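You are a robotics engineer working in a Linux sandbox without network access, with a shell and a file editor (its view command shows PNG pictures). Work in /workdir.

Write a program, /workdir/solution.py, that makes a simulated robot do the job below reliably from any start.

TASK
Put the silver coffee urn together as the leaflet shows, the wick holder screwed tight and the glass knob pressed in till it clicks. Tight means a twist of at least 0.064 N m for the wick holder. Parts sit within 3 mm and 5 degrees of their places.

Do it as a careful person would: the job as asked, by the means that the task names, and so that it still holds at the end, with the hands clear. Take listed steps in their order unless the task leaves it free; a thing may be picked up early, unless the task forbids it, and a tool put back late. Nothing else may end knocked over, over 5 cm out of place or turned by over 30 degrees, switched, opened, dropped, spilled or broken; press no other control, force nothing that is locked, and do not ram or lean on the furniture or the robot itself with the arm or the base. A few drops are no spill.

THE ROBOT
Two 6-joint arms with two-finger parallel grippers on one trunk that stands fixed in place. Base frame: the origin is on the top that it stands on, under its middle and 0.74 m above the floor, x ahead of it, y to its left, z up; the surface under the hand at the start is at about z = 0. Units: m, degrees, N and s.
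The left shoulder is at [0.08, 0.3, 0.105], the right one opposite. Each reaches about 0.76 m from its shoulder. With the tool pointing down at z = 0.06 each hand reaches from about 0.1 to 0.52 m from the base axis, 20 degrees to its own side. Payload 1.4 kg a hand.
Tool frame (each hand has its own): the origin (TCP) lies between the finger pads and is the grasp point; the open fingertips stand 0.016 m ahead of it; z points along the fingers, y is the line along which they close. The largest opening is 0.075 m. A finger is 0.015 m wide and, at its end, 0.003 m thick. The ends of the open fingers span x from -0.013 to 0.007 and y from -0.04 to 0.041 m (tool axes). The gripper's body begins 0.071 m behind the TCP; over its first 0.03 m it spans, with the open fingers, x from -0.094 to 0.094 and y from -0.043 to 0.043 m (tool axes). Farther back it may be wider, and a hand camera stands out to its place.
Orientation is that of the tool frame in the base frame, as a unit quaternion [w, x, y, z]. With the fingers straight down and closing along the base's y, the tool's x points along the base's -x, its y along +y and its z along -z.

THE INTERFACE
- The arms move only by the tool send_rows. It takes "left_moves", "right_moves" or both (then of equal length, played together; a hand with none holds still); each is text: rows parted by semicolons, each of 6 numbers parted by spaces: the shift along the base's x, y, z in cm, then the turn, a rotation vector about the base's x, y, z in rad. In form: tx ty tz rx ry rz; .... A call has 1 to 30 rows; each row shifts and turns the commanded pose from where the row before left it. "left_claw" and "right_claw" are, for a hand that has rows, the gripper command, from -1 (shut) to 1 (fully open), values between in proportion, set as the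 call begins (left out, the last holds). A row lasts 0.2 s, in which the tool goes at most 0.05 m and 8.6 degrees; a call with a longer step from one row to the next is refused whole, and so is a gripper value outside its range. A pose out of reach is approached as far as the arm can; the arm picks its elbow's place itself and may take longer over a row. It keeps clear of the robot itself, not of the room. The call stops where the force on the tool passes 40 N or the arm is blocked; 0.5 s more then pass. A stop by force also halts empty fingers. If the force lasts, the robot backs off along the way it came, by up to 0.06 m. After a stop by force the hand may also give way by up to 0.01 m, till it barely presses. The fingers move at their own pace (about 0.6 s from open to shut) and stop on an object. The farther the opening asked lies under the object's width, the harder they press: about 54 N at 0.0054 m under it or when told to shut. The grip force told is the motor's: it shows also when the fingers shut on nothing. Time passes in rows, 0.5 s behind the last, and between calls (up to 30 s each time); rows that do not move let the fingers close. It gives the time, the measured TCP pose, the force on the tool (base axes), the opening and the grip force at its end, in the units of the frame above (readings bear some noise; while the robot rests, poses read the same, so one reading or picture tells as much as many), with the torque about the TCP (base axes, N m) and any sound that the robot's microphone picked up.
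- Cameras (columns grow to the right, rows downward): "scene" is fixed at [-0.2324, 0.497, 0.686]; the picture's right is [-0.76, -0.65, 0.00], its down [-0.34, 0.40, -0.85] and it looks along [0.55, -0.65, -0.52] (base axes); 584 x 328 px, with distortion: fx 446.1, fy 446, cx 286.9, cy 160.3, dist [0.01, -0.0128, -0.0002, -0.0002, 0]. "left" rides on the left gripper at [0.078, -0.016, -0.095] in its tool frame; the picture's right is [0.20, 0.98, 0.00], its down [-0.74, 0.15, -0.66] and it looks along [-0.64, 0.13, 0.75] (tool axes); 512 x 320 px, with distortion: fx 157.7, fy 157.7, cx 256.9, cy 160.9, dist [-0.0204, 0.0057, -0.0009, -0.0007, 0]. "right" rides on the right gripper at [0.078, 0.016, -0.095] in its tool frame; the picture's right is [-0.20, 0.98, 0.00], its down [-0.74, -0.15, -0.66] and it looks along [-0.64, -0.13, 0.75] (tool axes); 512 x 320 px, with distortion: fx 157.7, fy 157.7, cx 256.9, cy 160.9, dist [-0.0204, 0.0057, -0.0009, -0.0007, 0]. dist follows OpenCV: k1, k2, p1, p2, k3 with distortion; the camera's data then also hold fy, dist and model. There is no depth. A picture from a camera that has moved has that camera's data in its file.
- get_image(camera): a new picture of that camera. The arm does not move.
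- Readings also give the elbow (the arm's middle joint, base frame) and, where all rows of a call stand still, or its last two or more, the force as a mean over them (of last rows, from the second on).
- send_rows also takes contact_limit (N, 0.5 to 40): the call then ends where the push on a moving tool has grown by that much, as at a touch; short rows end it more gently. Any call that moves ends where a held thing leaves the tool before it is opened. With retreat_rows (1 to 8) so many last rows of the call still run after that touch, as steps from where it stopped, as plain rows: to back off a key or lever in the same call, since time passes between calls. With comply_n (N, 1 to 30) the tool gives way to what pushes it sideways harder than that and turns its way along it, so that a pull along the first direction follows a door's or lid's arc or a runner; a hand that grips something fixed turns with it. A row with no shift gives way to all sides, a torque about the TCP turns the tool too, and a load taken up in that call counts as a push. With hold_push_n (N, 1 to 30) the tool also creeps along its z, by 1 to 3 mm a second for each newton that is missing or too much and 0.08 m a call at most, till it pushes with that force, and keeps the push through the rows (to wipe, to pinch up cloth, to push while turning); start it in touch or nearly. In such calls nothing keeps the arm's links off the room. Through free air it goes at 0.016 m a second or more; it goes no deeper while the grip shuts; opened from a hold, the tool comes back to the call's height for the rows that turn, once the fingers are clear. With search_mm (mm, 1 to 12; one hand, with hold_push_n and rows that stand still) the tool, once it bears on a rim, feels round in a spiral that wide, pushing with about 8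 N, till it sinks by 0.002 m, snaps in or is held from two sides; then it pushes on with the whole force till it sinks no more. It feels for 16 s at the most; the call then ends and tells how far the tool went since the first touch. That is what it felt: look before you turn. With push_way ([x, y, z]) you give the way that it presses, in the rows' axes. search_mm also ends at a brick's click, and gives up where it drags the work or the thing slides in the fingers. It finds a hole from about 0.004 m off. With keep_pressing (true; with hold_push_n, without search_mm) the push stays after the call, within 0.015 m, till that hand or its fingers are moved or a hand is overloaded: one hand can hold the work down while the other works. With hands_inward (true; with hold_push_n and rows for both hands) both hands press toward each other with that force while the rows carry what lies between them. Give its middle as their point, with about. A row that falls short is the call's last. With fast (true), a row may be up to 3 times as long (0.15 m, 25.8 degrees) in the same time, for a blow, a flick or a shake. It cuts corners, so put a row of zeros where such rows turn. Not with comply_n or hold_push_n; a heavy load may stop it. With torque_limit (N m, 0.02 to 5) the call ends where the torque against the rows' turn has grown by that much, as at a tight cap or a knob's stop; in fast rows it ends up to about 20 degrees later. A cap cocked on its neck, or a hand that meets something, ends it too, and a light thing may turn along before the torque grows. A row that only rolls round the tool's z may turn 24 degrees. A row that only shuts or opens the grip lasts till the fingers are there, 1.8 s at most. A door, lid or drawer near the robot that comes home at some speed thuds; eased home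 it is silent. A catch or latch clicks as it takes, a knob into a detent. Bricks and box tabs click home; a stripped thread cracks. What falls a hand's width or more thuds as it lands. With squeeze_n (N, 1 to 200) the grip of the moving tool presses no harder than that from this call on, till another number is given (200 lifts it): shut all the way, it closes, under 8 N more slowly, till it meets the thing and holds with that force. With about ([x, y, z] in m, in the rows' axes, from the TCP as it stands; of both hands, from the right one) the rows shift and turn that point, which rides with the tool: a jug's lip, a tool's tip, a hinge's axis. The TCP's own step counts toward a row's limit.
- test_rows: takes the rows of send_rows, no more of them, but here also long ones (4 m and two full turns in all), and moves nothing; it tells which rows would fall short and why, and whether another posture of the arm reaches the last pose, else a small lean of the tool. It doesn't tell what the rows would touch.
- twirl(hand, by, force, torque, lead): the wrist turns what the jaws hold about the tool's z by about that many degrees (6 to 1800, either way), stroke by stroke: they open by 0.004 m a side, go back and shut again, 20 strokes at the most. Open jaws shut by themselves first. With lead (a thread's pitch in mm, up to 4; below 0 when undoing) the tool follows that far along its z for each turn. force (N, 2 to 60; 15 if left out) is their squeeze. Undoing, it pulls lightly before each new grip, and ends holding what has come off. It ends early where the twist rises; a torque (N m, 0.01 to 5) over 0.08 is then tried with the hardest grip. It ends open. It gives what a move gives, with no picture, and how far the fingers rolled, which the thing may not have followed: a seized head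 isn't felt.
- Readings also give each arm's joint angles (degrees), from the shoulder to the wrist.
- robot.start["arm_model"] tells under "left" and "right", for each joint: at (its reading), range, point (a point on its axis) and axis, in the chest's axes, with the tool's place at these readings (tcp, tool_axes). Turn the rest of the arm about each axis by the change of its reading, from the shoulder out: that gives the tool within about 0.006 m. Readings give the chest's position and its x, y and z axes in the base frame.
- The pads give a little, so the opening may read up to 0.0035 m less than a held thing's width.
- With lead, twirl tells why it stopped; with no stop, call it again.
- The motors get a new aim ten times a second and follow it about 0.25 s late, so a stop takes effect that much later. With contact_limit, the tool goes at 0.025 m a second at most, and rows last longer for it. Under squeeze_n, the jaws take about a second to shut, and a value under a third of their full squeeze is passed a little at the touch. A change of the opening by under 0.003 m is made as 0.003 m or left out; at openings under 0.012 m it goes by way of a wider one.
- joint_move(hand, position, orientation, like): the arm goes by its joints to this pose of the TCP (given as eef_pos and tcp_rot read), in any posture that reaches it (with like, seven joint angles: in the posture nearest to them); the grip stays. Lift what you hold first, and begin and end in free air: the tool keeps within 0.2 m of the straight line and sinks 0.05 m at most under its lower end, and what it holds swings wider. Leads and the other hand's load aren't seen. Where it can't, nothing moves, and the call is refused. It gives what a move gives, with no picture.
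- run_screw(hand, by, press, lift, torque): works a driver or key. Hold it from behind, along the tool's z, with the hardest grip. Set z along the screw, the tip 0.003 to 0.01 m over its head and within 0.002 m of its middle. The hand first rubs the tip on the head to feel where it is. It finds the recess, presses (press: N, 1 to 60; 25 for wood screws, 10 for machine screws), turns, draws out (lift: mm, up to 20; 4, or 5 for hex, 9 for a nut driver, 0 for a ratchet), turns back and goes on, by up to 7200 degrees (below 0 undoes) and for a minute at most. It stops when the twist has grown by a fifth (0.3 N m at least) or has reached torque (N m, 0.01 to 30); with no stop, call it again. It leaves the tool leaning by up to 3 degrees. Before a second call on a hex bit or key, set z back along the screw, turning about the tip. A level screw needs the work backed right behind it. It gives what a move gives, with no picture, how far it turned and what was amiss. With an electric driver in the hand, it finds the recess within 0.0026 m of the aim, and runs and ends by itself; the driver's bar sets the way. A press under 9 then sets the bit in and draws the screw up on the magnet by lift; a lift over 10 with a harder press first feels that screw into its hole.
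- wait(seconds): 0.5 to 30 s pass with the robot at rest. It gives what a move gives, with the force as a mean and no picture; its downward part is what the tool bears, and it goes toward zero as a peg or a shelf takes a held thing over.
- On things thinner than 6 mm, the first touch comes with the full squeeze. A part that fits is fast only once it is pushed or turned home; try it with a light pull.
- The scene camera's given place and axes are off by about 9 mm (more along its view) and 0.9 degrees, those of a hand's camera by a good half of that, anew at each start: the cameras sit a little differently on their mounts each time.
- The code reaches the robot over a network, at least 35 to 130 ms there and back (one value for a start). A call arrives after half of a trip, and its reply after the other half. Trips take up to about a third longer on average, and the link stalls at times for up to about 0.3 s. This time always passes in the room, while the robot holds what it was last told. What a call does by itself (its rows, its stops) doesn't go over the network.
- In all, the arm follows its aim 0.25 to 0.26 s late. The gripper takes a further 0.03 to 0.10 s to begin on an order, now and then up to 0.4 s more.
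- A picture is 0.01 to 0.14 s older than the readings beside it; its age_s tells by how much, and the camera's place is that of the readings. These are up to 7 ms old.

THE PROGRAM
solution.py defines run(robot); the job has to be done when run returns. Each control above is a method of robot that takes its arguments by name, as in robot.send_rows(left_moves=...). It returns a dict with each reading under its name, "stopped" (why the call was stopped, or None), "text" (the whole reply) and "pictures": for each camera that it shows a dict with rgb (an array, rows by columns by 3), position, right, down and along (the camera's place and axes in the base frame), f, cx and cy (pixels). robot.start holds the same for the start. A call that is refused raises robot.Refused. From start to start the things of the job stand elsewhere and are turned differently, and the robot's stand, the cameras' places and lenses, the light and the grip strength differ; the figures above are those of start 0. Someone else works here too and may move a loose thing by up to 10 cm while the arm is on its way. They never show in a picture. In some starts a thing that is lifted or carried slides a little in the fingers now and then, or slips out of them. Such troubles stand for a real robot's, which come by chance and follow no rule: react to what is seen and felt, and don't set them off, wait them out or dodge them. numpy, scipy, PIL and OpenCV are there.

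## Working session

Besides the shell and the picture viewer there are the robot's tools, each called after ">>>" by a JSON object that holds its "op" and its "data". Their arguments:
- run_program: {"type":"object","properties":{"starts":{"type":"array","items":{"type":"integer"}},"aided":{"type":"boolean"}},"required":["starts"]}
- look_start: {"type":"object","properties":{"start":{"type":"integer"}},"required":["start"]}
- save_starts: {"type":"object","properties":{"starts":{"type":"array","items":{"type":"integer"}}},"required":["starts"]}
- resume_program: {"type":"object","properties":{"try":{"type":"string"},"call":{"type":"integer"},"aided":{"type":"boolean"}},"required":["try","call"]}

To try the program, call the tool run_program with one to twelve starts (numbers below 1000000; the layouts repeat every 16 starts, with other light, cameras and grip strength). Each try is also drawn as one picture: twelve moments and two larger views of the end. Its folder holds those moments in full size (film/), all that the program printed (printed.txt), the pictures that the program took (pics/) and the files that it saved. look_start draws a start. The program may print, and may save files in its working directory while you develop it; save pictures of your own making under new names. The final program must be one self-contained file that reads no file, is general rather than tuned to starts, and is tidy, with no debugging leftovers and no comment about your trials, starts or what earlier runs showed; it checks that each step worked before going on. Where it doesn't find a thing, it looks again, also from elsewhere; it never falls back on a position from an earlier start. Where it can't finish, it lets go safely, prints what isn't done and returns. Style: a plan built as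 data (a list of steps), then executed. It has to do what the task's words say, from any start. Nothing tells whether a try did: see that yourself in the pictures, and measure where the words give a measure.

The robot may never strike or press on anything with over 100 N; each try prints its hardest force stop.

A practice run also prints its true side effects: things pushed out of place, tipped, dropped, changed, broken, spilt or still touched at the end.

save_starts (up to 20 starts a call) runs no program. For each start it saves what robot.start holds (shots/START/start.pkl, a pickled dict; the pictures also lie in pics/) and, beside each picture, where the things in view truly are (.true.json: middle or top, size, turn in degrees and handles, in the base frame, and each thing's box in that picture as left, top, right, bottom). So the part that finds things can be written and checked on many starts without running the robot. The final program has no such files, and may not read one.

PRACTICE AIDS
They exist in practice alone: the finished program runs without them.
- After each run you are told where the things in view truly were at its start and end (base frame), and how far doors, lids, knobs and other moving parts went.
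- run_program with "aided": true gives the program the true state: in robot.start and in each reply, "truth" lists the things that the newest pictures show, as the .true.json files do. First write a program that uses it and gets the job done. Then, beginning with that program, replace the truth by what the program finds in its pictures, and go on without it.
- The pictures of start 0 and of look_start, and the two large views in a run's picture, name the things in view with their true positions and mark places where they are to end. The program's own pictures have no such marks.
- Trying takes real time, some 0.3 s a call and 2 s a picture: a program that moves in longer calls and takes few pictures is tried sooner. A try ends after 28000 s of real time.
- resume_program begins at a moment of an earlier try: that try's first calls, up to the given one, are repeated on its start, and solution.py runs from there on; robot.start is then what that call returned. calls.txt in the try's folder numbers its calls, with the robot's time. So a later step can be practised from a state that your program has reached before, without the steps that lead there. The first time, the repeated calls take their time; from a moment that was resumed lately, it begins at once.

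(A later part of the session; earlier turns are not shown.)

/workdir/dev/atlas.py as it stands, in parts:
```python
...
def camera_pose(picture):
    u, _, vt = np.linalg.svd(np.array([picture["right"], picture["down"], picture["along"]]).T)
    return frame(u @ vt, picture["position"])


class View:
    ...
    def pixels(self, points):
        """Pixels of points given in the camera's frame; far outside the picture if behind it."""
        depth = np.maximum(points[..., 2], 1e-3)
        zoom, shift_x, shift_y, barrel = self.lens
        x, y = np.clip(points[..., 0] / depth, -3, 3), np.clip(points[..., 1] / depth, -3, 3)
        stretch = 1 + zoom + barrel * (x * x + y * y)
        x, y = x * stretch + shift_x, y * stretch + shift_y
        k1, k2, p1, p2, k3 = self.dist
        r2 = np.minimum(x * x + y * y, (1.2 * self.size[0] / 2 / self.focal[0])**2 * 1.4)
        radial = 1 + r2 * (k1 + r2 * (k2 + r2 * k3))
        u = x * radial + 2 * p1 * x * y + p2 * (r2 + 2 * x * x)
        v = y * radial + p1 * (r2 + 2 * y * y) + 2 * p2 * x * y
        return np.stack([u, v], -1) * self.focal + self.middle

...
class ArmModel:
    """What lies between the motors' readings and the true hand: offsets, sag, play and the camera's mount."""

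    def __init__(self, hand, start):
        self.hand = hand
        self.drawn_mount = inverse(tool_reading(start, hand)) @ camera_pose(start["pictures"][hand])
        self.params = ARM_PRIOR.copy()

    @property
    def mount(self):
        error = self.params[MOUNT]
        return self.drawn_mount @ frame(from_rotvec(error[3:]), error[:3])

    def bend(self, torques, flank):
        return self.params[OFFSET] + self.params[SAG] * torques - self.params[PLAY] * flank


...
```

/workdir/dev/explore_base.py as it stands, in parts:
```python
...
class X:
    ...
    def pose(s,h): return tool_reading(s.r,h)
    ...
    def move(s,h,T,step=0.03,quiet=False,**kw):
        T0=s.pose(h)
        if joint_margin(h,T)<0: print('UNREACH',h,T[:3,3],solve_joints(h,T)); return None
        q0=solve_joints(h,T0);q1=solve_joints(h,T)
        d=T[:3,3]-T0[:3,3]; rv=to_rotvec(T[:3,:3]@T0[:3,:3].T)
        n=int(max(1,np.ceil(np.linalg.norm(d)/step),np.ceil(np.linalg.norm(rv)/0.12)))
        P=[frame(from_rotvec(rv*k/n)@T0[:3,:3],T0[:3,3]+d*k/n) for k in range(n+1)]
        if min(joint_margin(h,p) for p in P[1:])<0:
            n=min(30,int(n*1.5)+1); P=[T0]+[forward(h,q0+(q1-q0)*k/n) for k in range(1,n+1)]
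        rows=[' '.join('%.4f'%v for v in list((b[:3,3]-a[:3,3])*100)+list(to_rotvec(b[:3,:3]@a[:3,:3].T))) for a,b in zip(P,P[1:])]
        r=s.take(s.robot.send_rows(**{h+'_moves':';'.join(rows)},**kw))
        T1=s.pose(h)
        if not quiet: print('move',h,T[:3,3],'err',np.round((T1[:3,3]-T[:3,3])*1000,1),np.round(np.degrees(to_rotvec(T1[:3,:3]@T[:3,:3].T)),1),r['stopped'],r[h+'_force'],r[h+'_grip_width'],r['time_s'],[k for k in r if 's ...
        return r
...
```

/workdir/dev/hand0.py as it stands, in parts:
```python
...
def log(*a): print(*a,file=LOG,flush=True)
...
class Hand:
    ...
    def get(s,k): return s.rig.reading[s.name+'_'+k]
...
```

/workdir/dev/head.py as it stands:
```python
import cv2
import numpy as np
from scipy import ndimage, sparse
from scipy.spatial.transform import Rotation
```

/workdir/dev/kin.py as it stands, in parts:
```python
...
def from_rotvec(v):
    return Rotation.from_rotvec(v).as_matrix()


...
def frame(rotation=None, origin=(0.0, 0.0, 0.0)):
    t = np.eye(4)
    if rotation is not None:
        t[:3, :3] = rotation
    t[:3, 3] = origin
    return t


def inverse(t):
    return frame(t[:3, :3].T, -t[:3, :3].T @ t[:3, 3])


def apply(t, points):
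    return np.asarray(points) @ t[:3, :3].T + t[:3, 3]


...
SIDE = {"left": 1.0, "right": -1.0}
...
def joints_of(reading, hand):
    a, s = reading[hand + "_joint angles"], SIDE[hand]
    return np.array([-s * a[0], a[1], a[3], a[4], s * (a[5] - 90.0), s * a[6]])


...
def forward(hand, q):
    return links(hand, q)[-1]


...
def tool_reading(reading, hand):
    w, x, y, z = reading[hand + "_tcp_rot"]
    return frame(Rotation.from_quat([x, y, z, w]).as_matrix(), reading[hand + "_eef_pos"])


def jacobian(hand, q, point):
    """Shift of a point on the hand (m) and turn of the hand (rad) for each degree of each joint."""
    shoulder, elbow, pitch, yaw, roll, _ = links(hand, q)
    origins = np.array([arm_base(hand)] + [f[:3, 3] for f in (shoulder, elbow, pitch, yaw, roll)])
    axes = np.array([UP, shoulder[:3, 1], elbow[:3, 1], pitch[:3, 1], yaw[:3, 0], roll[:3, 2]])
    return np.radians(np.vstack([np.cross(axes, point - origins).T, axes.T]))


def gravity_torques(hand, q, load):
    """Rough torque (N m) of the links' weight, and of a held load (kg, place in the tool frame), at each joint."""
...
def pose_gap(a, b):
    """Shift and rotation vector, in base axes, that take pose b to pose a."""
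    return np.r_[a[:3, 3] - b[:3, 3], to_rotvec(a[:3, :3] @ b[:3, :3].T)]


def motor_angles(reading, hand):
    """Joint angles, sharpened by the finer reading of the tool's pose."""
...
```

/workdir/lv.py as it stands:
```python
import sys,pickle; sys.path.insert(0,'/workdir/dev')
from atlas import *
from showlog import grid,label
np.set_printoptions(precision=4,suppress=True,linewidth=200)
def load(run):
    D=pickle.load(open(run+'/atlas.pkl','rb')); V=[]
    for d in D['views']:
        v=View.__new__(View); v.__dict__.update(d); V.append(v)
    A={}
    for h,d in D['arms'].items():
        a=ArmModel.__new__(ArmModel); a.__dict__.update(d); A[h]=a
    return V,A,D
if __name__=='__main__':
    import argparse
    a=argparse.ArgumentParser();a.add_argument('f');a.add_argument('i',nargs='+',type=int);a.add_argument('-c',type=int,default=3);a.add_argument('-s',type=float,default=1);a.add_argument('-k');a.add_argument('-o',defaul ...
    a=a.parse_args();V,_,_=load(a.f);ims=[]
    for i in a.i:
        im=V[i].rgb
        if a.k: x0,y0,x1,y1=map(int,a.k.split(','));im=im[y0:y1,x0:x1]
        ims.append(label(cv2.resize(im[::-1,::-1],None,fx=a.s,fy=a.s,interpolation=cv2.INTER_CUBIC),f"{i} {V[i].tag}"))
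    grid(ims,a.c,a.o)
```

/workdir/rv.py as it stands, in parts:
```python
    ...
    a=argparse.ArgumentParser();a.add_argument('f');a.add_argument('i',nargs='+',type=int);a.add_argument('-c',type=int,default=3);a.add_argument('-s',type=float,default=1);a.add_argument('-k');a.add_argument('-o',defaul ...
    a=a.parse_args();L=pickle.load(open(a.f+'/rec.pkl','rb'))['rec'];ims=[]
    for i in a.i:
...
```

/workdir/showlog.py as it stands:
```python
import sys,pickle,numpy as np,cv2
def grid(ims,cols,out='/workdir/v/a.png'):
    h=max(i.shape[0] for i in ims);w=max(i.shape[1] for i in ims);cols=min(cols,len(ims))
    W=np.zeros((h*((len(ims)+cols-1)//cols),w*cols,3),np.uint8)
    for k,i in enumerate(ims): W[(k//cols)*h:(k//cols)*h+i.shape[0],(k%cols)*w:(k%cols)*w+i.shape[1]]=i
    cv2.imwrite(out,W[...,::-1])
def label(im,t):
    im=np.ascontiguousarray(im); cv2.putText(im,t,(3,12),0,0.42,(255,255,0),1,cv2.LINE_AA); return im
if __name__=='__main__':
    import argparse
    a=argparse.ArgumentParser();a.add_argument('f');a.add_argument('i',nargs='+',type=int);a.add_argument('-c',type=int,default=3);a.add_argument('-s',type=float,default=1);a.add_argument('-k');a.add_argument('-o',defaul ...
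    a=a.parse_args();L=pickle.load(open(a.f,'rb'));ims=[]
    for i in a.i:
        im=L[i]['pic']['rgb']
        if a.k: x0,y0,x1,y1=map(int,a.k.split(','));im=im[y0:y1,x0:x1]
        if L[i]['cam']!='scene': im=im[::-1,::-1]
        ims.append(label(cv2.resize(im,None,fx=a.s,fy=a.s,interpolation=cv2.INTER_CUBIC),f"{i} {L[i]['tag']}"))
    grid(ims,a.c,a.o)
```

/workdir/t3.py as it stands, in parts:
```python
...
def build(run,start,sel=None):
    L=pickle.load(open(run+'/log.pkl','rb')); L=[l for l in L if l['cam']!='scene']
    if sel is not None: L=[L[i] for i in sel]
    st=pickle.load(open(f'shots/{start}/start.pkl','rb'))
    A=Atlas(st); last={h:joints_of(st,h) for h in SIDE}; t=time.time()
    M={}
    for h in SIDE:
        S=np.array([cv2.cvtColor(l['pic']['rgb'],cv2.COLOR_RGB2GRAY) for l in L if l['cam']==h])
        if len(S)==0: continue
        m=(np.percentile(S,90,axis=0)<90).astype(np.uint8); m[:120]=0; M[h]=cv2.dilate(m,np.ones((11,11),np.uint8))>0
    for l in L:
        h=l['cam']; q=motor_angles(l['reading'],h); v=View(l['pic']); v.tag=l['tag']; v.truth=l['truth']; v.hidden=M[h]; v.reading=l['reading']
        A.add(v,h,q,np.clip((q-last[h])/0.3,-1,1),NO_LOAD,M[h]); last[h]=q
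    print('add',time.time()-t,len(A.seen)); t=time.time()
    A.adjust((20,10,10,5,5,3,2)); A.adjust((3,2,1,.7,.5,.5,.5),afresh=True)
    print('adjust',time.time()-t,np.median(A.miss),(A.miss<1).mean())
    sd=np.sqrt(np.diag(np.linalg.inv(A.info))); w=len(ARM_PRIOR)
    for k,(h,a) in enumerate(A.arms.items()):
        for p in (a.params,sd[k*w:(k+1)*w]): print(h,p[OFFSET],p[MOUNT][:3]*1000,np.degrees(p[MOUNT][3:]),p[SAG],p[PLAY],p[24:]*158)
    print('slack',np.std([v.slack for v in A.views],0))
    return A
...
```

View /workdir/v/a.png

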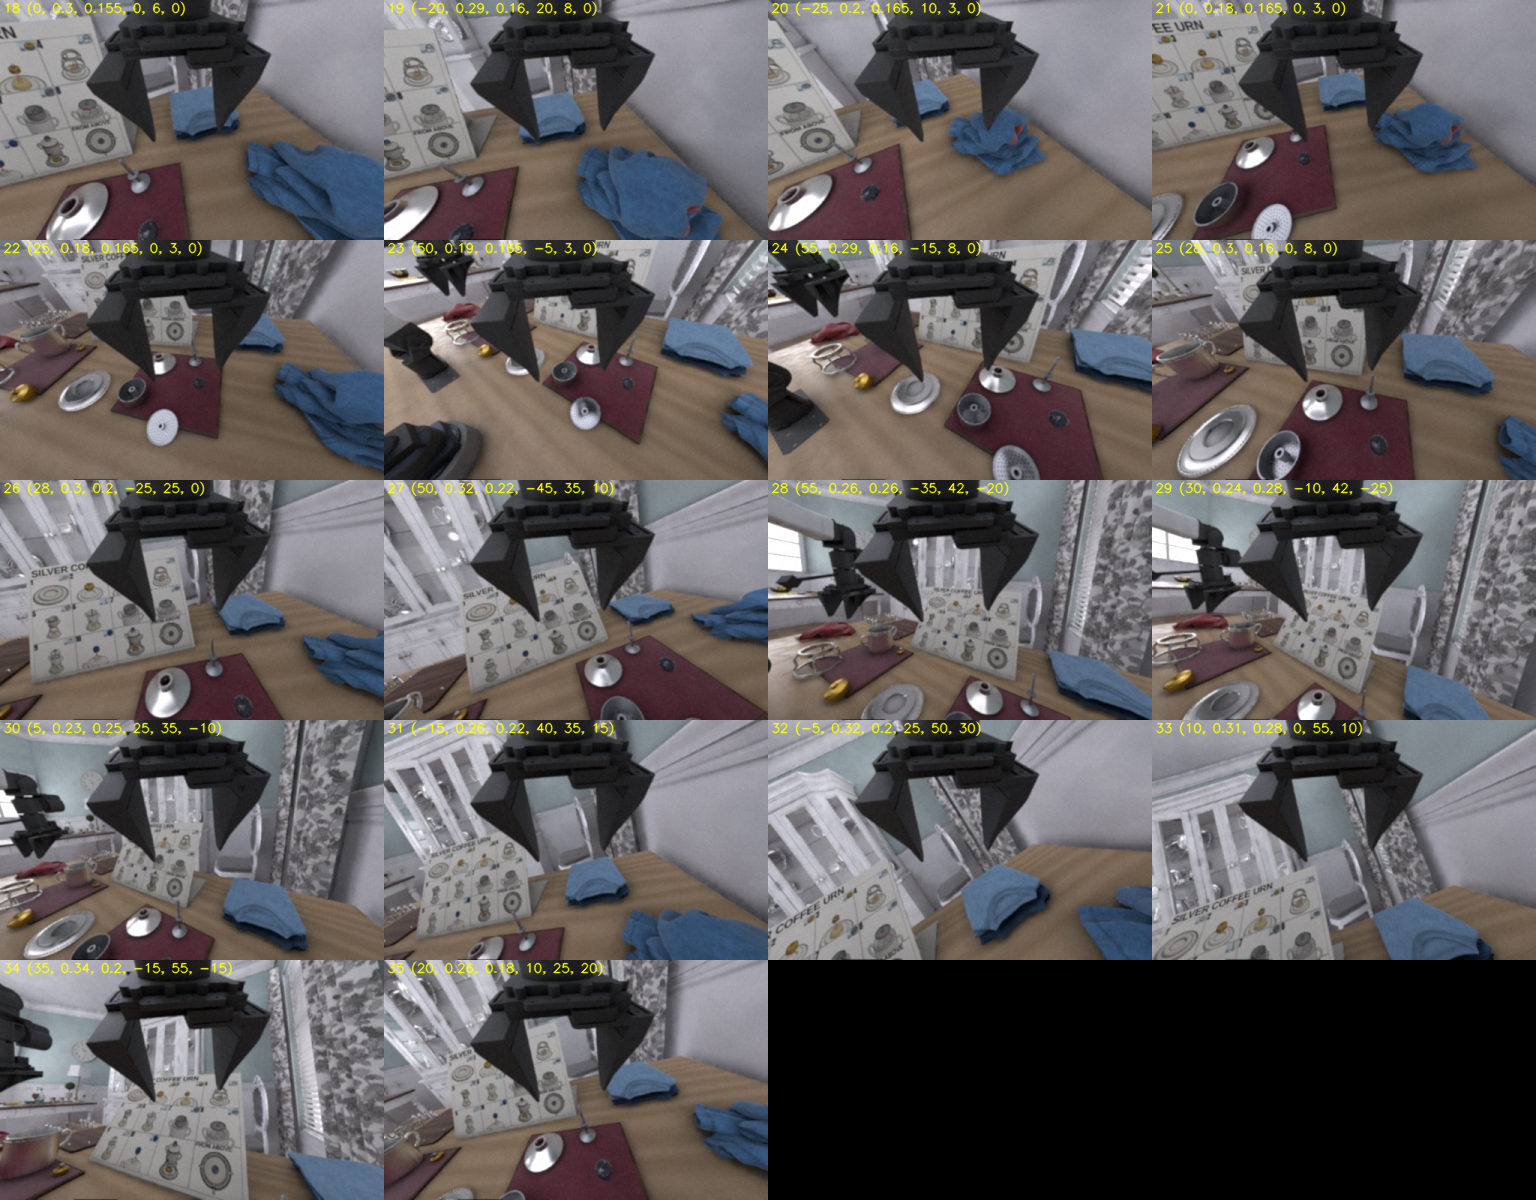

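```bash
cd /workdir && cat > dev/calib.py <<'E'
from kin import *  #DEV

# ------------------------------------------------------------------ cameras
def camera_pose(picture):
    u, _, vt = np.linalg.svd(np.array([picture["right"], picture["down"], picture["along"]]).T)
    return frame(u @ vt, picture["position"])


class View:
    """A hand camera's picture, with the motors' state at the time."""

    def __init__(self, picture, arm, motors, flank, load, width):
        self.rgb = np.ascontiguousarray(picture["rgb"])
        self.size = np.array(self.rgb.shape[1::-1])
        self.focal = np.array([picture["f"], picture.get("fy", picture["f"])], float)
        self.middle = np.array([picture["cx"], picture["cy"]], float) - 0.5
        self.dist = np.array(picture.get("dist", np.zeros(5)), float)
        self.arm, self.motors, self.flank, self.width = arm, motors, flank, width
        self.torques = gravity_torques(arm.name, motors, load)
        self.slack = np.zeros(6)
        self.hidden = np.zeros(self.rgb.shape[:2], bool)
        self.place()

    def place(self):
        self.joints = self.motors + self.arm.bend(self.torques, self.flank) + self.slack
        self.tool = forward(self.arm.name, self.joints)
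        self.pose = self.tool @ self.arm.mount

    def pixels(self, points):
        """Pixels of points given in the camera's frame; far outside the picture if behind it."""
        depth = np.maximum(points[..., 2], 1e-3)
        x, y = np.clip(points[..., 0] / depth, -9, 9), np.clip(points[..., 1] / depth, -9, 9)
        k1, k2, p1, p2, k3 = self.dist
        r2 = np.minimum(x * x + y * y, 4.5)
        radial = 1 + r2 * (k1 + r2 * (k2 + r2 * k3))
        u = x * radial + 2 * p1 * x * y + p2 * (r2 + 2 * x * x)
        v = y * radial + p1 * (r2 + 2 * y * y) + 2 * p2 * x * y
        return np.stack([u, v], -1) * self.focal + self.middle

    def project(self, points):
        return self.pixels(apply(inverse(self.pose), points))

    def sees(self, pixels, border=2):
        inside = np.all((pixels >= border) & (pixels <= self.size - 1 - border), axis=-1)
        column, row = np.moveaxis(np.clip(np.rint(pixels), 0, self.size - 1).astype(int), -1, 0)
        return inside & ~self.hidden[row, column]


# --------------------------------------------------------- self-calibration
NO_LOAD = (0.0, (0.0, 0.0, 0.0))
OFFSET, MOUNT, SAG, PLAY = slice(0, 6), slice(6, 12), slice(12, 18), slice(18, 24)
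ARM_PRIOR = np.r_[np.zeros(12), 0, 0.05, 0.08, 0.35, 0.5, 0.5, 0.12, 0.05, 0.02, 0.04, 0.03, 0.02]
ARM_SPREAD = np.r_[[2.0] * 6, [0.004] * 3, [0.007] * 3, 1e-4, 0.04, 0.06, 0.2, 0.5, 0.5, [0.04] * 6]
JOINT_SLACK = np.array([0.06, 0.04, 0.04, 0.06, 0.06, 0.06])


class ArmModel:
    """What lies between the motors' readings and the true hand: offsets, sag, play and the camera's mount."""

    def __init__(self, name, start):
        self.name = name
        self.drawn_mount = inverse(tool_reading(start, name)) @ camera_pose(start["pictures"][name])
        self.params = ARM_PRIOR.copy()

    @property
    def mount(self):
        error = self.params[MOUNT]
        return self.drawn_mount @ frame(from_rotvec(error[3:]), error[:3])

    def bend(self, torques, flank):
        return self.params[OFFSET] + self.params[SAG] * torques - self.params[PLAY] * flank


def stereographic_rays(columns, rows):
    x, y = (columns - 300.0) / 480.0, (rows - 210.0) / 480.0
    return np.stack([2 * x, 2 * y, 1 - x * x - y * y], -1) / (1 + x * x + y * y)[..., None]


def landmarks(view):
    """Rays and descriptors of SIFT features, found on a projection that keeps shapes up to the picture's edge."""
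    pixels = view.pixels(stereographic_rays(*np.meshgrid(np.arange(600.0), np.arange(420.0)))).astype(np.float32)
    grey = cv2.remap(cv2.cvtColor(view.rgb, cv2.COLOR_RGB2GRAY), pixels, None, cv2.INTER_CUBIC, None, cv2.BORDER_REPLICATE)
    usable = cv2.erode(np.uint8(view.sees(pixels)), np.ones((9, 9), np.uint8))
    sift = cv2.SIFT_create(1200, contrastThreshold=0.012, enable_precise_upscale=True)
    keys, codes = sift.detectAndCompute(grey, usable)
    keep = [i for i, key in enumerate(keys) if key.size < 14]
    if not keep:
        return np.zeros((0, 3)), np.zeros((0, 128), np.float32)
    return stereographic_rays(*np.array([keys[i].pt for i in keep]).T), np.sqrt(codes / codes.sum(1, keepdims=True))[keep]


def pair_up(a, b):
    """Indices of descriptors that are clearly each other's best match."""
    if min(len(a), len(b)) < 10:
        return np.zeros((2, 0), int)
    likeness = a @ b.T
    rows, best = np.arange(len(a)), likeness.argmax(1)
    first, mutual = likeness[rows, best], likeness.argmax(0)[best] == rows
    likeness[rows, best] = 0
    rows = rows[mutual & (1 - first < 0.55 * (1 - likeness.max(1)))]
    return np.array([rows, best[rows]])


def epipolar_miss(a, b, baseline):
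    """Angle (rad) by which two rays from the ends of a baseline fail to meet."""
    across_a, across_b = np.cross(baseline, a), np.cross(baseline, b)
    return np.sum(across_a * b, 1) / np.sqrt(np.sum(across_a**2 + across_b**2, 1) + 1e-8)


def calibrate(arms, views):
    """Fits the arms' models so that the rays to the same landmark meet; returns how many do for each arm."""
    marks = [landmarks(view) for view in views]
    ends, rays = [], []
    for i, j in zip(*np.triu_indices(len(views), 1)):
        gap = pose_gap(views[i].pose, views[j].pose)
        if np.linalg.norm(gap[:3]) > 0.015 and views[i].pose[:3, 2] @ views[j].pose[:3, 2] > 0.3:
            first, second = pair_up(marks[i][1], marks[j][1])
            if len(first) >= 12:
                ends.append(np.tile([i, j], (len(first), 1)))
                rays.append(np.stack([marks[i][0][first], marks[j][0][second]], 1))
    if not ends:
        return {arm.name: 0 for arm in arms}
    ends, rays = np.vstack(ends), np.vstack(rays)
    width, count = len(ARM_PRIOR), len(views)
    owner = np.array([arms.index(view.arm) for view in views])
    firmness = np.concatenate([ARM_SPREAD] * len(arms) + [JOINT_SLACK] * count)**-2.0
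    columns = (6 * ends[:, :, None] + np.arange(6)).ravel()
    for scale in (0.03, 0.02, 0.012, 0.008, 0.005, 0.004, 0.003, 0.002, 0.002, 0.0015, 0.0015, 0.0015):
        poses = np.array([view.pose for view in views])[ends]
        a, b = np.einsum("nkij,nkj->kni", poses[..., :3, :3], rays)
        baseline = poses[:, 1, :3, 3] - poses[:, 0, :3, 3]
        miss = epipolar_miss(a, b, baseline)
        slopes = np.zeros((len(miss), 12))
        for k, nudge in enumerate(1e-6 * np.eye(3)):
            slopes[:, 6 + k] = (epipolar_miss(a, b, baseline + nudge) - miss) / 1e-6
            slopes[:, 3 + k] = (epipolar_miss(a + np.cross(nudge, a), b, baseline) - miss) / 1e-6
            slopes[:, 9 + k] = (epipolar_miss(a, b + np.cross(nudge, b), baseline) - miss) / 1e-6
        slopes[:, :3] = -slopes[:, 6:9]
        weight = 1 / (1 + (miss / (2 * scale))**2) / (2 * scale)
        by_pose = sparse.csr_matrix(((slopes * weight[:, None]).ravel(), columns, 12 * np.arange(len(miss) + 1)), (len(miss), 6 * count))
        chain = np.zeros((6 * count, len(firmness)))
        for k, view in enumerate(views):
            j = jacobian(view.arm.name, view.joints, view.pose[:3, 3])
            own = chain[6 * k:6 * k + 6, owner[k] * width:(owner[k] + 1) * width]
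            own[:, OFFSET], own[:, SAG], own[:, PLAY] = j, j * view.torques, -j * view.flank
            own[:, MOUNT] = np.kron(np.eye(2), view.pose[:3, :3])
            chain[6 * k:6 * k + 6, len(arms) * width + 6 * k:][:, :6] = j
        drift = np.concatenate([arm.params - ARM_PRIOR for arm in arms] + [view.slack for view in views])
        info = chain.T @ (by_pose.T @ by_pose).toarray() @ chain + np.diag(firmness)
        change = -np.linalg.solve(info, chain.T @ (by_pose.T @ (miss * weight)) + firmness * drift)
        for k, arm in enumerate(arms):
            arm.params += change[k * width:(k + 1) * width]
        for view, slack in zip(views, change[len(arms) * width:].reshape(-1, 6)):
            view.slack += slack
            view.place()
    calibrate.info, calibrate.miss, calibrate.ends, calibrate.rays = info, miss, ends, rays  #DEV
    meeting = owner[ends[np.abs(miss) < 0.003]]
    return {arm.name: int(np.sum(meeting == k)) for k, arm in enumerate(arms)}
E
cat > off.py <<'E'
import sys,time,pickle; sys.path.insert(0,'/workdir/dev')
from calib import *
import calib
from showlog import grid,label
np.set_printoptions(precision=3,suppress=True,linewidth=220)
def loadrec(run):
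    D=pickle.load(open(run+'/rec.pkl','rb')); arms={h:ArmModel(h,D['start']) for h in SIDE}; V=[]
    for l in D['rec']:
        v=View(l['pic'],arms[l['hand']],l['motors'],l['flank'],l.get('load',NO_LOAD),l['width']); v.truth=l['truth']; v.tag=l['tag']; v.rec=l; V.append(v)
    return arms,V,D
def loadlog(run,start):
    L=[l for l in pickle.load(open(run+'/log.pkl','rb')) if l['cam']!='scene']
    st=pickle.load(open(f'shots/{start}/start.pkl','rb')); arms={h:ArmModel(h,st) for h in SIDE}; last={h:joints_of(st,h) for h in SIDE}; V=[]
    for l in L:
        h=l['cam']; q=motor_angles(l['reading'],h); v=View(l['pic'],arms[h],q,np.clip((q-last[h])/0.3,-1,1),NO_LOAD,l['reading'][h+'_grip_width']); last[h]=q
        v.tag=l['tag']; v.truth=l.get('truth'); V.append(v)
    return arms,V
def automask(V):
    for h in SIDE:
        S=[v for v in V if v.arm.name==h]
        if not S: continue
        G=np.array([cv2.cvtColor(v.rgb,cv2.COLOR_RGB2GRAY) for v in S])
        m=(np.percentile(G,85,axis=0)<85).astype(np.uint8); m[:120]=0; m=cv2.dilate(m,np.ones((5,5),np.uint8))>0
        for v in S: v.hidden=m
def report(arms,V):
    C=np.linalg.inv(calibrate.info); sd=np.sqrt(np.diag(C)); w=len(ARM_PRIOR)
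    for k,a in enumerate(arms.values()):
        for p in (a.params,sd[k*w:(k+1)*w]): print(a.name[0],p[OFFSET].round(2),(p[MOUNT][:3]*1000).round(1),np.degrees(p[MOUNT][3:]).round(2),p[SAG].round(2),p[PLAY].round(2))
    print('slack',np.std([v.slack for v in V],0),'miss px',np.median(abs(calibrate.miss))*158)
def truths(V):
    T={}
    for v in V:
        for t in v.truth or []: T[t['name']]=t
    return T
if __name__=='__main__':
    for run in sys.argv[1:]:
        arms,V=(loadrec(run)[:2] if '003' not in run else loadlog(run,3)); automask(V); t=time.time()
        print(run,calibrate(list(arms.values()),V),len(calibrate.miss),time.time()-t); report(arms,V)
        print(np.bincount(calibrate.ends[abs(calibrate.miss)<0.003].ravel()))
        pickle.dump((arms,V),open(run+'/cal.pkl','wb'))
E
python3 off.py runs/003_start3 runs/007_start*; python3 - <<'E'
import sys,pickle; sys.path.insert(0,'dev')
from atlas import *
np.set_printoptions(precision=2,suppress=True,linewidth=220)
A=pickle.load(open('runs/003_start3/atlas.pkl','rb'))
for h,a in A.arms.items(): p=a.params; print(h,p[OFFSET],p[MOUNT][:3]*1000,np.degrees(p[MOUNT][3:]),p[SAG],p[PLAY],p[24:]*158)
E
```

```text
runs/003_start3 {'left': 50915, 'right': 47099} 65073 9.00826120376587
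l [-0.64 -0.19 -0.57  2.17  2.3   1.49] [ 3.2  1.5 -3.8] [0.15 0.35 0.13] [0.   0.08 0.16 0.26 0.44 0.5 ] [ 0.09  0.03 -0.02  0.05  0.04  0.02]
l [0.04 0.08 0.21 0.13 0.19 0.39] [0.9 0.2 0.4] [0.13 0.29 0.31] [0.   0.01 0.04 0.05 0.41 0.5 ] [0.01 0.01 0.02 0.02 0.01 0.01]
r [ 0.2   0.23 -0.68  1.93 -0.14  1.68] [ 4.2 -1.7 -4.6] [ 0.05 -0.33 -0.5 ] [0.   0.04 0.14 0.27 0.61 0.5 ] [0.1  0.05 0.   0.02 0.05 0.01]
r [0.04 0.09 0.22 0.09 0.1  0.38] [0.9 0.2 0.3] [0.08 0.26 0.29] [0.   0.01 0.04 0.05 0.26 0.5 ] [0.01 0.02 0.02 0.02 0.01 0.02]
slack [0.061 0.028 0.031 0.049 0.038 0.032] miss px 0.12390150367818835
[ 961 1711 1764 1326 1177 1261 1748 1478 1540 1042  443 1554 1648 1508 1162  928 1819 2704 2323 1626 1320 1913 2235 1783 2729 2080 1293 3334 2880 1625  745  270 1069 1202  884  813 1257 1439 1272 1469 1484 2191 2630
 2624 1356 1322 1697 2076 2154 1479 1945 2146 2102 2075 2337 2009 2381 2671]
runs/007_start16 {'left': 10803, 'right': 24033} 21985 4.024118661880493
l [ 2.9  -0.31  0.85  3.94 -0.91 -0.2 ] [ 0.4 -0.1  6.9] [0.35 0.11 0.08] [0.   0.07 0.   0.42 1.11 0.59] [0.12 0.02 0.01 0.03 0.07 0.03]
l [0.06 0.13 0.35 0.17 0.06 0.39] [0.9 0.4 0.4] [0.06 0.26 0.29] [0.   0.01 0.05 0.07 0.21 0.47] [0.02 0.02 0.02 0.02 0.02 0.02]
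r [ 2.96 -0.11 -0.12 -3.29  0.52 -4.61] [-3.8  1.8  1.4] [-0.2  -0.03  0.34] [0.   0.03 0.03 0.23 0.62 0.51] [0.12 0.02 0.   0.04 0.03 0.02]
r [0.07 0.11 0.33 0.15 0.06 0.39] [0.9 0.3 0.3] [0.06 0.26 0.29] [0.   0.01 0.04 0.06 0.21 0.47] [0.02 0.01 0.02 0.02 0.02 0.02]
slack [0.035 0.014 0.019 0.032 0.037 0.03 ] miss px 0.1333673753301196
[ 323  282  115  363  406  251  410  390  988 1608  691  685  540  696  619  801  620 1015  918 1129 1070  777  845 1178 1248 1208 1601 1005 1772 1767 1548 1465 1634 1768 1384 1716]
runs/007_start21 {'left': 28178, 'right': 23062} 31605 4.345022916793823
l [-0.17  0.28 -0.05 -1.47 -0.63 -5.37] [ 0.2 -0.5 -3.4] [ 0.12 -0.33 -0.01] [0.   0.04 0.05 0.25 1.   0.53] [0.14 0.02 0.03 0.02 0.05 0.01]
l [0.05 0.09 0.29 0.14 0.06 0.39] [0.9 0.3 0.3] [0.06 0.26 0.29] [0.   0.01 0.04 0.06 0.21 0.47] [0.02 0.01 0.02 0.02 0.02 0.02]
r [-1.04  0.31 -0.39 -0.62  2.59  0.35] [-5.   1.5 -5.5] [-0.26 -0.03  0.09] [0.   0.04 0.06 0.2  0.98 0.68] [ 0.16  0.01 -0.    0.02  0.06  0.04]
r [0.05 0.1  0.31 0.14 0.06 0.39] [0.9 0.3 0.3] [0.06 0.26 0.29] [0.   0.01 0.04 0.06 0.21 0.47] [0.02 0.02 0.02 0.02 0.02 0.02]
slack [0.032 0.015 0.011 0.023 0.049 0.037] miss px 0.12580130673996254
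[1327 1340 1359 1236  982  799 1318 1154 2187 1838 2232 2210 1481 1502 1298 1842 1879 2194 1049  662  513 1277  899  728  799 1037 1827 1842 2020 1912 1521 1404  815 1302 1728 1727]
runs/007_start22 {'left': 27405, 'right': 25369} 32772 4.037798643112183
l [-0.57  0.22 -0.2  -2.46  1.44 -2.06] [-3.6  1.4 -7.4] [-0.03 -0.67 -0.37] [0.   0.07 0.09 0.37 1.35 0.69] [ 0.12  0.01 -0.   -0.    0.05  0.02]
l [0.05 0.09 0.29 0.13 0.05 0.39] [0.9 0.3 0.3] [0.06 0.26 0.29] [0.   0.01 0.04 0.06 0.21 0.47] [0.02 0.01 0.02 0.02 0.02 0.02]
r [-0.53  0.76  0.21 -2.61  1.91  4.33] [ 2.2 -1.2 -7.7] [-0.32 -0.2  -0.48] [0.   0.02 0.05 0.18 0.56 0.49] [ 0.13 -0.    0.    0.02  0.06  0.03]
r [0.05 0.1  0.29 0.14 0.06 0.39] [0.9 0.3 0.3] [0.06 0.26 0.29] [0.   0.01 0.04 0.06 0.21 0.47] [0.02 0.02 0.02 0.02 0.02 0.02]
slack [0.028 0.011 0.014 0.024 0.047 0.026] miss px 0.12046910778833145
[1253 1137 1356 1168  996 1062 1374 1139 2005 1615 2099 2220 1450 1400 1358 1707 2014 2052 1353  874  651 1159 1191  758  879 1404 1957 1919 2012 1945 1560 1390 1080 1502 1918 1817]
runs/007_start28 {'left': 23255, 'right': 21207} 28142 3.8632194995880127
l [ 0.15  0.14  0.81 -0.12  0.03  1.4 ] [-1.5 -1.4  6.8] [ 0.07 -0.34 -0.33] [0.   0.03 0.03 0.24 0.8  0.42] [0.14 0.03 0.01 0.02 0.05 0.02]
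l [0.05 0.1  0.29 0.13 0.05 0.39] [0.8 0.3 0.3] [0.06 0.26 0.29] [0.   0.01 0.04 0.06 0.21 0.47] [0.02 0.01 0.02 0.02 0.02 0.02]
r [-0.05 -0.01  0.27 -0.11  1.21 -0.75] [ -1.9  -3.3 -12. ] [0.5  0.02 0.09] [0.   0.05 0.05 0.37 1.08 0.67] [0.12 0.02 0.01 0.01 0.03 0.03]
r [0.05 0.1  0.3  0.14 0.06 0.38] [0.9 0.3 0.3] [0.06 0.25 0.29] [0.   0.01 0.04 0.06 0.21 0.47] [0.02 0.02 0.02 0.02 0.02 0.02]
slack [0.028 0.014 0.013 0.018 0.03  0.021] miss px 0.1292087743323912
[ 951  949  673 1104  882  643 1271  859 1798 1758 1855 1978 1318 1349 1089 1341 1627 1810  747  592  547 1006  992  719 1001  941 1500 1624 1960 1993 1466 1041  907 1367 1473 1331]
left [-0.66 -0.14 -0.16  2.04  2.53  1.46] [ 2.92  1.23 -4.42] [0.11 0.19 0.01] [0.   0.08 0.09 0.35 0.71 0.49] [ 0.09  0.03 -0.01  0.05  0.02  0.02] [ 0.3  -0.58 -0.57  0.06]
right [ 0.2   0.17 -0.32  1.77 -0.22  1.66] [ 5.22 -2.03 -4.78] [-0.01 -0.24 -0.45] [0.   0.05 0.1  0.35 0.81 0.5 ] [0.1  0.05 0.01 0.03 0.04 0.02] [ 0.22 -0.08 -0.45  0.06]
```

```bash
cd /workdir && python3 - <<'E'
import re
s=open('dev/calib.py').read()
s=s.replace("0, 0.05, 0.08, 0.35, 0.5, 0.5, 0.12, 0.05, 0.02, 0.04, 0.03, 0.02]","0, 0.045, 0.07, 0.28, 0.9, 0.55, 0.125, 0.02, 0.005, 0.02, 0.05, 0.025]")
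s=s.replace("np.r_[[2.0] * 6, [0.004] * 3, [0.007] * 3, 1e-4, 0.04, 0.06, 0.2, 0.5, 0.5, [0.04] * 6]","np.r_[2, 0.6, 0.6, 2.5, 2, 3, 0.0035, 0.0025, 0.007, [0.006] * 3, 1e-4, 0.025, 0.03, 0.1, 0.3, 0.3, [0.025] * 6]")
s=s.replace("[0.06, 0.04, 0.04, 0.06, 0.06, 0.06]","[0.04, 0.025, 0.025, 0.04, 0.05, 0.04]")
open('dev/calib.py','w').write(s)
import pickle
L=pickle.load(open('runs/004_start3/log.pkl','rb'))
print([(i,l['cam'],l['tag'],l['reading'].get(l['cam']+'_grip_width')) for i,l in enumerate(L)])
E
python3 off.py runs/003_start3 runs/007_start* | grep -v '^\[\|^ ' | cut -c1-170 | head -12
```

```text
[(0, 'right', 'open 0.075', 0.075), (1, 'right', 'open 0.06', 0.06), (2, 'right', 'open 0.045', 0.045), (3, 'right', 'open 0.03', 0.03), (4, 'right', 'open 0.015', 0.015), (5, 'right', 'open 0.006', 0.006), (6, 'right', 'open 0.0', 0.0), (7, 'right', 'open 0.075', 0.075), (8, 'right', 'open 0.06', 0.06), (9, 'right', 'open 0.045', 0.045), (10, 'right', 'open 0.03', 0.03), (11, 'right', 'open 0.015', 0.015), (12, 'right', 'open 0.006', 0.006), (13, 'right', 'open 0.0', 0.0)]
runs/003_start3 {'left': 50881, 'right': 47081} 65073 8.357445240020752
l [-0.65 -0.11 -0.31  2.17  2.16  1.53] [ 3.5  1.6 -3.8] [0.05 0.43 0.24] [0.   0.07 0.1  0.28 0.82 0.55] [ 0.1   0.02 -0.02  0.04  0.05  0.03]
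l [0.03 0.06 0.13 0.1  0.15 0.33] [0.8 0.2 0.3] [0.1  0.25 0.27] [0.   0.01 0.02 0.04 0.27 0.3 ] [0.01 0.01 0.01 0.01 0.01 0.01]
r [ 0.2   0.29 -0.45  1.93 -0.12  1.73] [ 4.2 -1.7 -4.7] [-0.01 -0.37 -0.47] [0.   0.04 0.09 0.3  0.83 0.55] [ 0.11  0.05 -0.01  0.02  0.05  0.02]
r [0.03 0.07 0.14 0.07 0.08 0.33] [0.8 0.1 0.2] [0.06 0.23 0.26] [0.   0.01 0.02 0.04 0.19 0.3 ] [0.01 0.01 0.01 0.02 0.01 0.01]
slack [0.054 0.022 0.026 0.045 0.039 0.03 ] miss px 0.12583039463363258
runs/007_start16 {'left': 10774, 'right': 24016} 21985 3.7419893741607666
l [ 2.9  -0.18  0.53  4.02 -0.92 -0.22] [ 0.3 -0.5  7.2] [0.34 0.11 0.09] [0.   0.06 0.04 0.38 1.2  0.61] [ 0.12  0.01 -0.01  0.03  0.07  0.03]
l [0.05 0.11 0.23 0.14 0.04 0.34] [0.7 0.4 0.3] [0.05 0.22 0.26] [0.   0.01 0.03 0.04 0.16 0.29] [0.01 0.01 0.01 0.01 0.01 0.01]
r [ 2.9  -0.09 -0.26 -3.28  0.52 -4.74] [-4.   1.7  1.4] [-0.2   0.06  0.25] [0.   0.04 0.05 0.21 0.74 0.55] [ 0.12  0.02 -0.01  0.02  0.04  0.02]
r [0.06 0.09 0.21 0.12 0.04 0.34] [0.7 0.3 0.3] [0.05 0.22 0.25] [0.   0.01 0.02 0.04 0.16 0.29] [0.01 0.01 0.01 0.01 0.01 0.01]
slack [0.029 0.01  0.013 0.026 0.037 0.025] miss px 0.13514418925859506
```

```bash
cd /workdir && cat > fin.py <<'E'
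from off import *
arms,V=pickle.load(open('runs/003_start3/cal.pkl','rb'))
L=pickle.load(open('runs/004_start3/log.pkl','rb'))
F=[View(l['pic'],arms['right'],motor_angles(l['reading'],'right'),np.zeros(6),NO_LOAD,l['reading']['right_grip_width']) for l in L]
def zoom(v,x0,y0,x1,y1,s,gam=0.55,gridstep=20):
    im=(255*(v.rgb[y0:y1,x0:x1]/255.)**gam).astype(np.uint8)
    im=cv2.resize(im,None,fx=s,fy=s,interpolation=cv2.INTER_CUBIC)
    for x in range(-(-x0//gridstep)*gridstep,x1,gridstep):
        X=int((x-x0+.5)*s); cv2.line(im,(X,0),(X,8),(255,0,0),1); cv2.putText(im,str(x),(X-10,20),0,.35,(255,0,0),1)
        for y in range(-(-y0//gridstep)*gridstep,y1,gridstep): cv2.circle(im,(X,int((y-y0+.5)*s)),1,(255,0,0),-1)
    for y in range(-(-y0//gridstep)*gridstep,y1,gridstep): cv2.putText(im,str(y),(0,int((y-y0+.5)*s)+4),0,.35,(255,0,0),1)
    return im
if __name__=='__main__':
    grid([zoom(F[i],125,115,395,320,2.8) for i in (0,3,7,13)],2)
E
python3 fin.py
```

```text
(no output)
```

View /workdir/v/a.png

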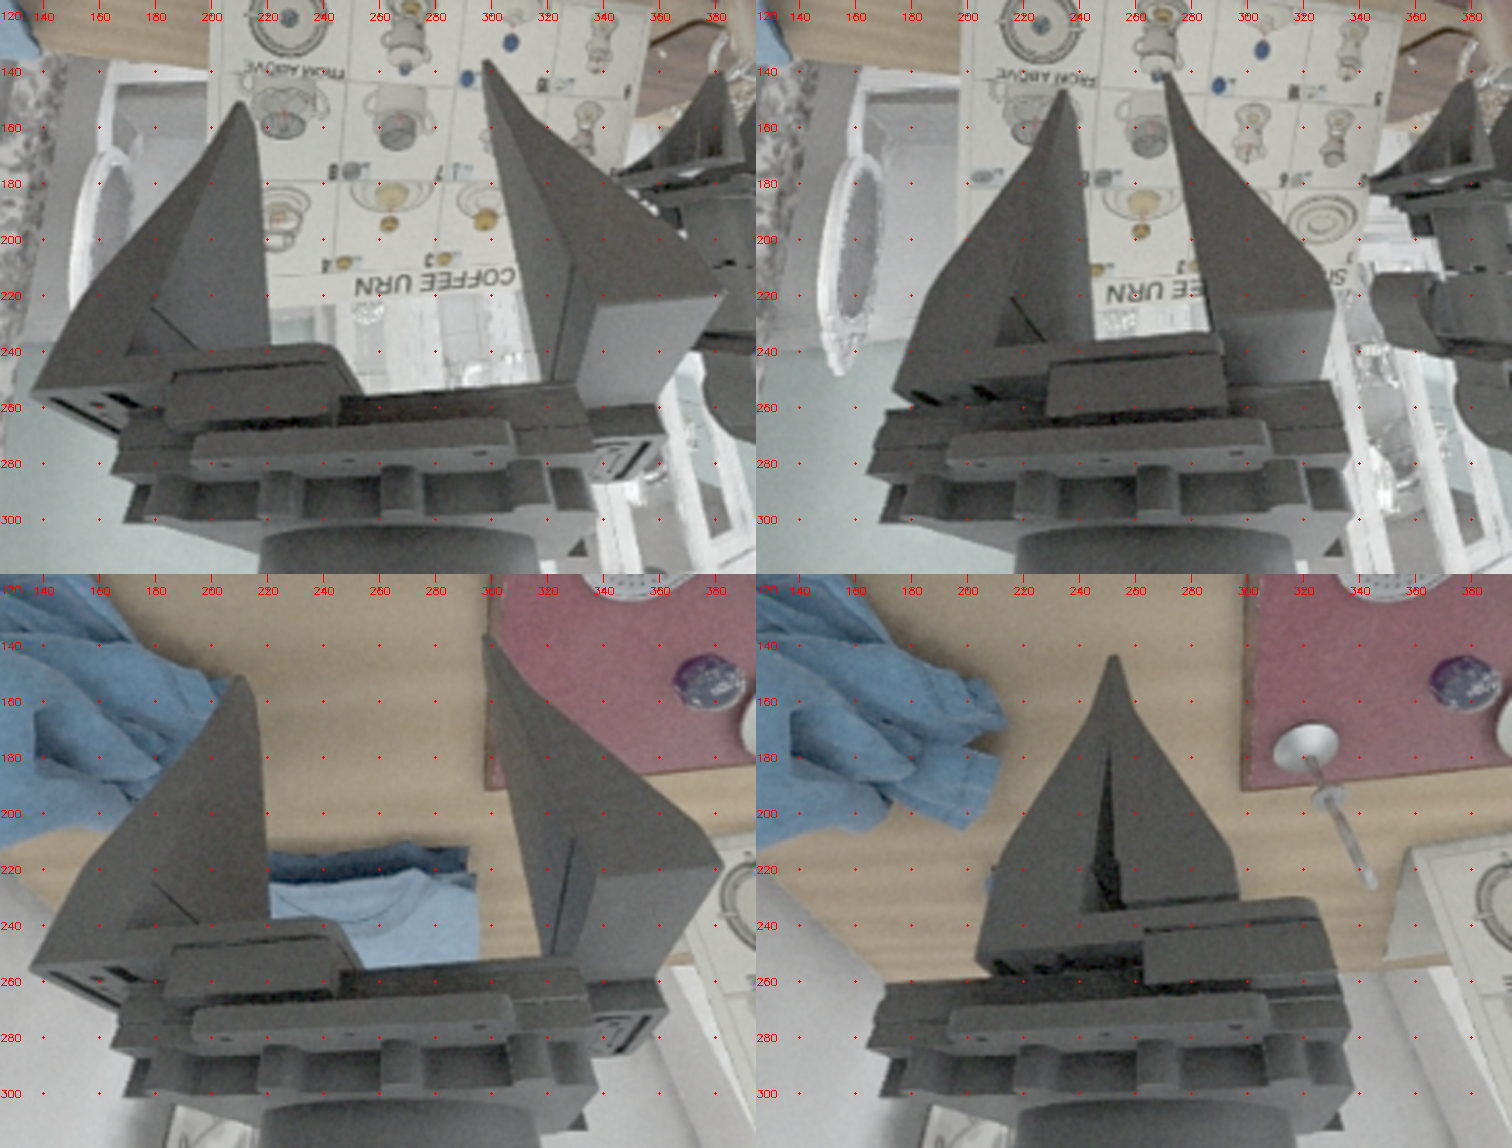

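```bash
cd /workdir && cat > fin2.py <<'E'
from fin import *
from scipy.optimize import least_squares
v=F[7]; M=inverse(arms['right'].mount)
def tri(side,a,b):
    f=lambda p: np.r_[v.pixels(apply(M,p+[0,side*.0375,0]))-a,v.pixels(apply(M,p))-b]
    r=least_squares(f,np.zeros(3),x_scale=.01); print(side,(r.x*1000).round(1),r.fun.round(1))
tri(-1,(210.2,151.3),(250.9,143.8));tri(-1,(201.3,168.4),(246.6,161.3));tri(-1,(155.9,217.4),(214.5,208.8));tri(-1,(135.2,255.2),(203.1,252.4))
tri(1,(298.1,136.6),(253.4,143.8));tri(1,(312,157.7),(259.1,162.4));tri(1,(374.5,205.9),(294.5,214.1));tri(1,(383.1,218.4),(295.9,222))
def onplane(px,axis,val):
    f=lambda p: np.r_[v.pixels(apply(M,p))-px,(p[axis]-val)*1e4]
    print(px,(least_squares(f,np.array([0,0,-.04]),x_scale=.01).x*1000).round(1))
for px in [(214.5,157),(216.5,170),(220.9,238.1)]: onplane(px,1,-.0375)
for px in [(297.5,146),(304,190),(317.4,251.6),(329,208)]: onplane(px,1,.0375)
for px in [(353,261),(168,262),(332,252),(338,300),(170,300),(362,270),(357,284),(240,238),(324,231),(332,250),(217,320),(318,320)]: onplane(px,2,-.075)
E
python3 fin2.py; python3 lv.py runs/005_start3 24 26 28 30 32 34 -c 3
```

```text
-1 [ 5.4  0.3 13.3] [-0.1 -0.4  0.1  0.4]
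-1 [ 4.5 -2.6 -7.5] [-0.  -0.2  0.   0.2]
-1 [  8.7 -17.7 -50.1] [-0.1 -1.3  0.1  1.2]
-1 [  6.3 -20.  -70.8] [ 0.   0.7 -0.  -0.6]
1 [ 6.1  2.6 12.2] [-0. -0.  0.  0.]
1 [  4.9   7.4 -12.8] [-0.2 -1.4  0.2  1.5]
1 [  7.   25.5 -56.3] [-0. -0.  0.  0.]
1 [  8.7  25.3 -62.5] [-0.2 -2.3  0.2  2.4]
(214.5, 157) [ -4.2 -37.5  16.2]
(216.5, 170) [-13.8 -37.5   8.2]
(220.9, 238.1) [-50.5 -37.5 -39.9]
(297.5, 146) [ 5.2 37.5  1. ]
(304, 190) [-20.7  37.5 -21.5]
(317.4, 251.6) [-33.2  37.5 -61.1]
(329, 208) [ 25.3  37.5 -65.6]
(353, 261) [ -5.2  47.8 -75. ]
(168, 262) [  8.  -35.6 -75. ]
(332, 252) [  8.1  37.3 -75. ]
(338, 300) [-116.2   56.1  -75. ]
(170, 300) [-95.6 -98.7 -75. ]
(362, 270) [-20.9  55.1 -75. ]
(357, 284) [-53.   59.3 -75. ]
(240, 238) [ 27.8   4.7 -75. ]
(324, 231) [ 27.9  32.7 -75. ]
(332, 250) [ 10.4  37.1 -75. ]
(217, 320) [-339.7 -145.2  -75. ]
(318, 320) [-352.6   51.5  -75. ]
```

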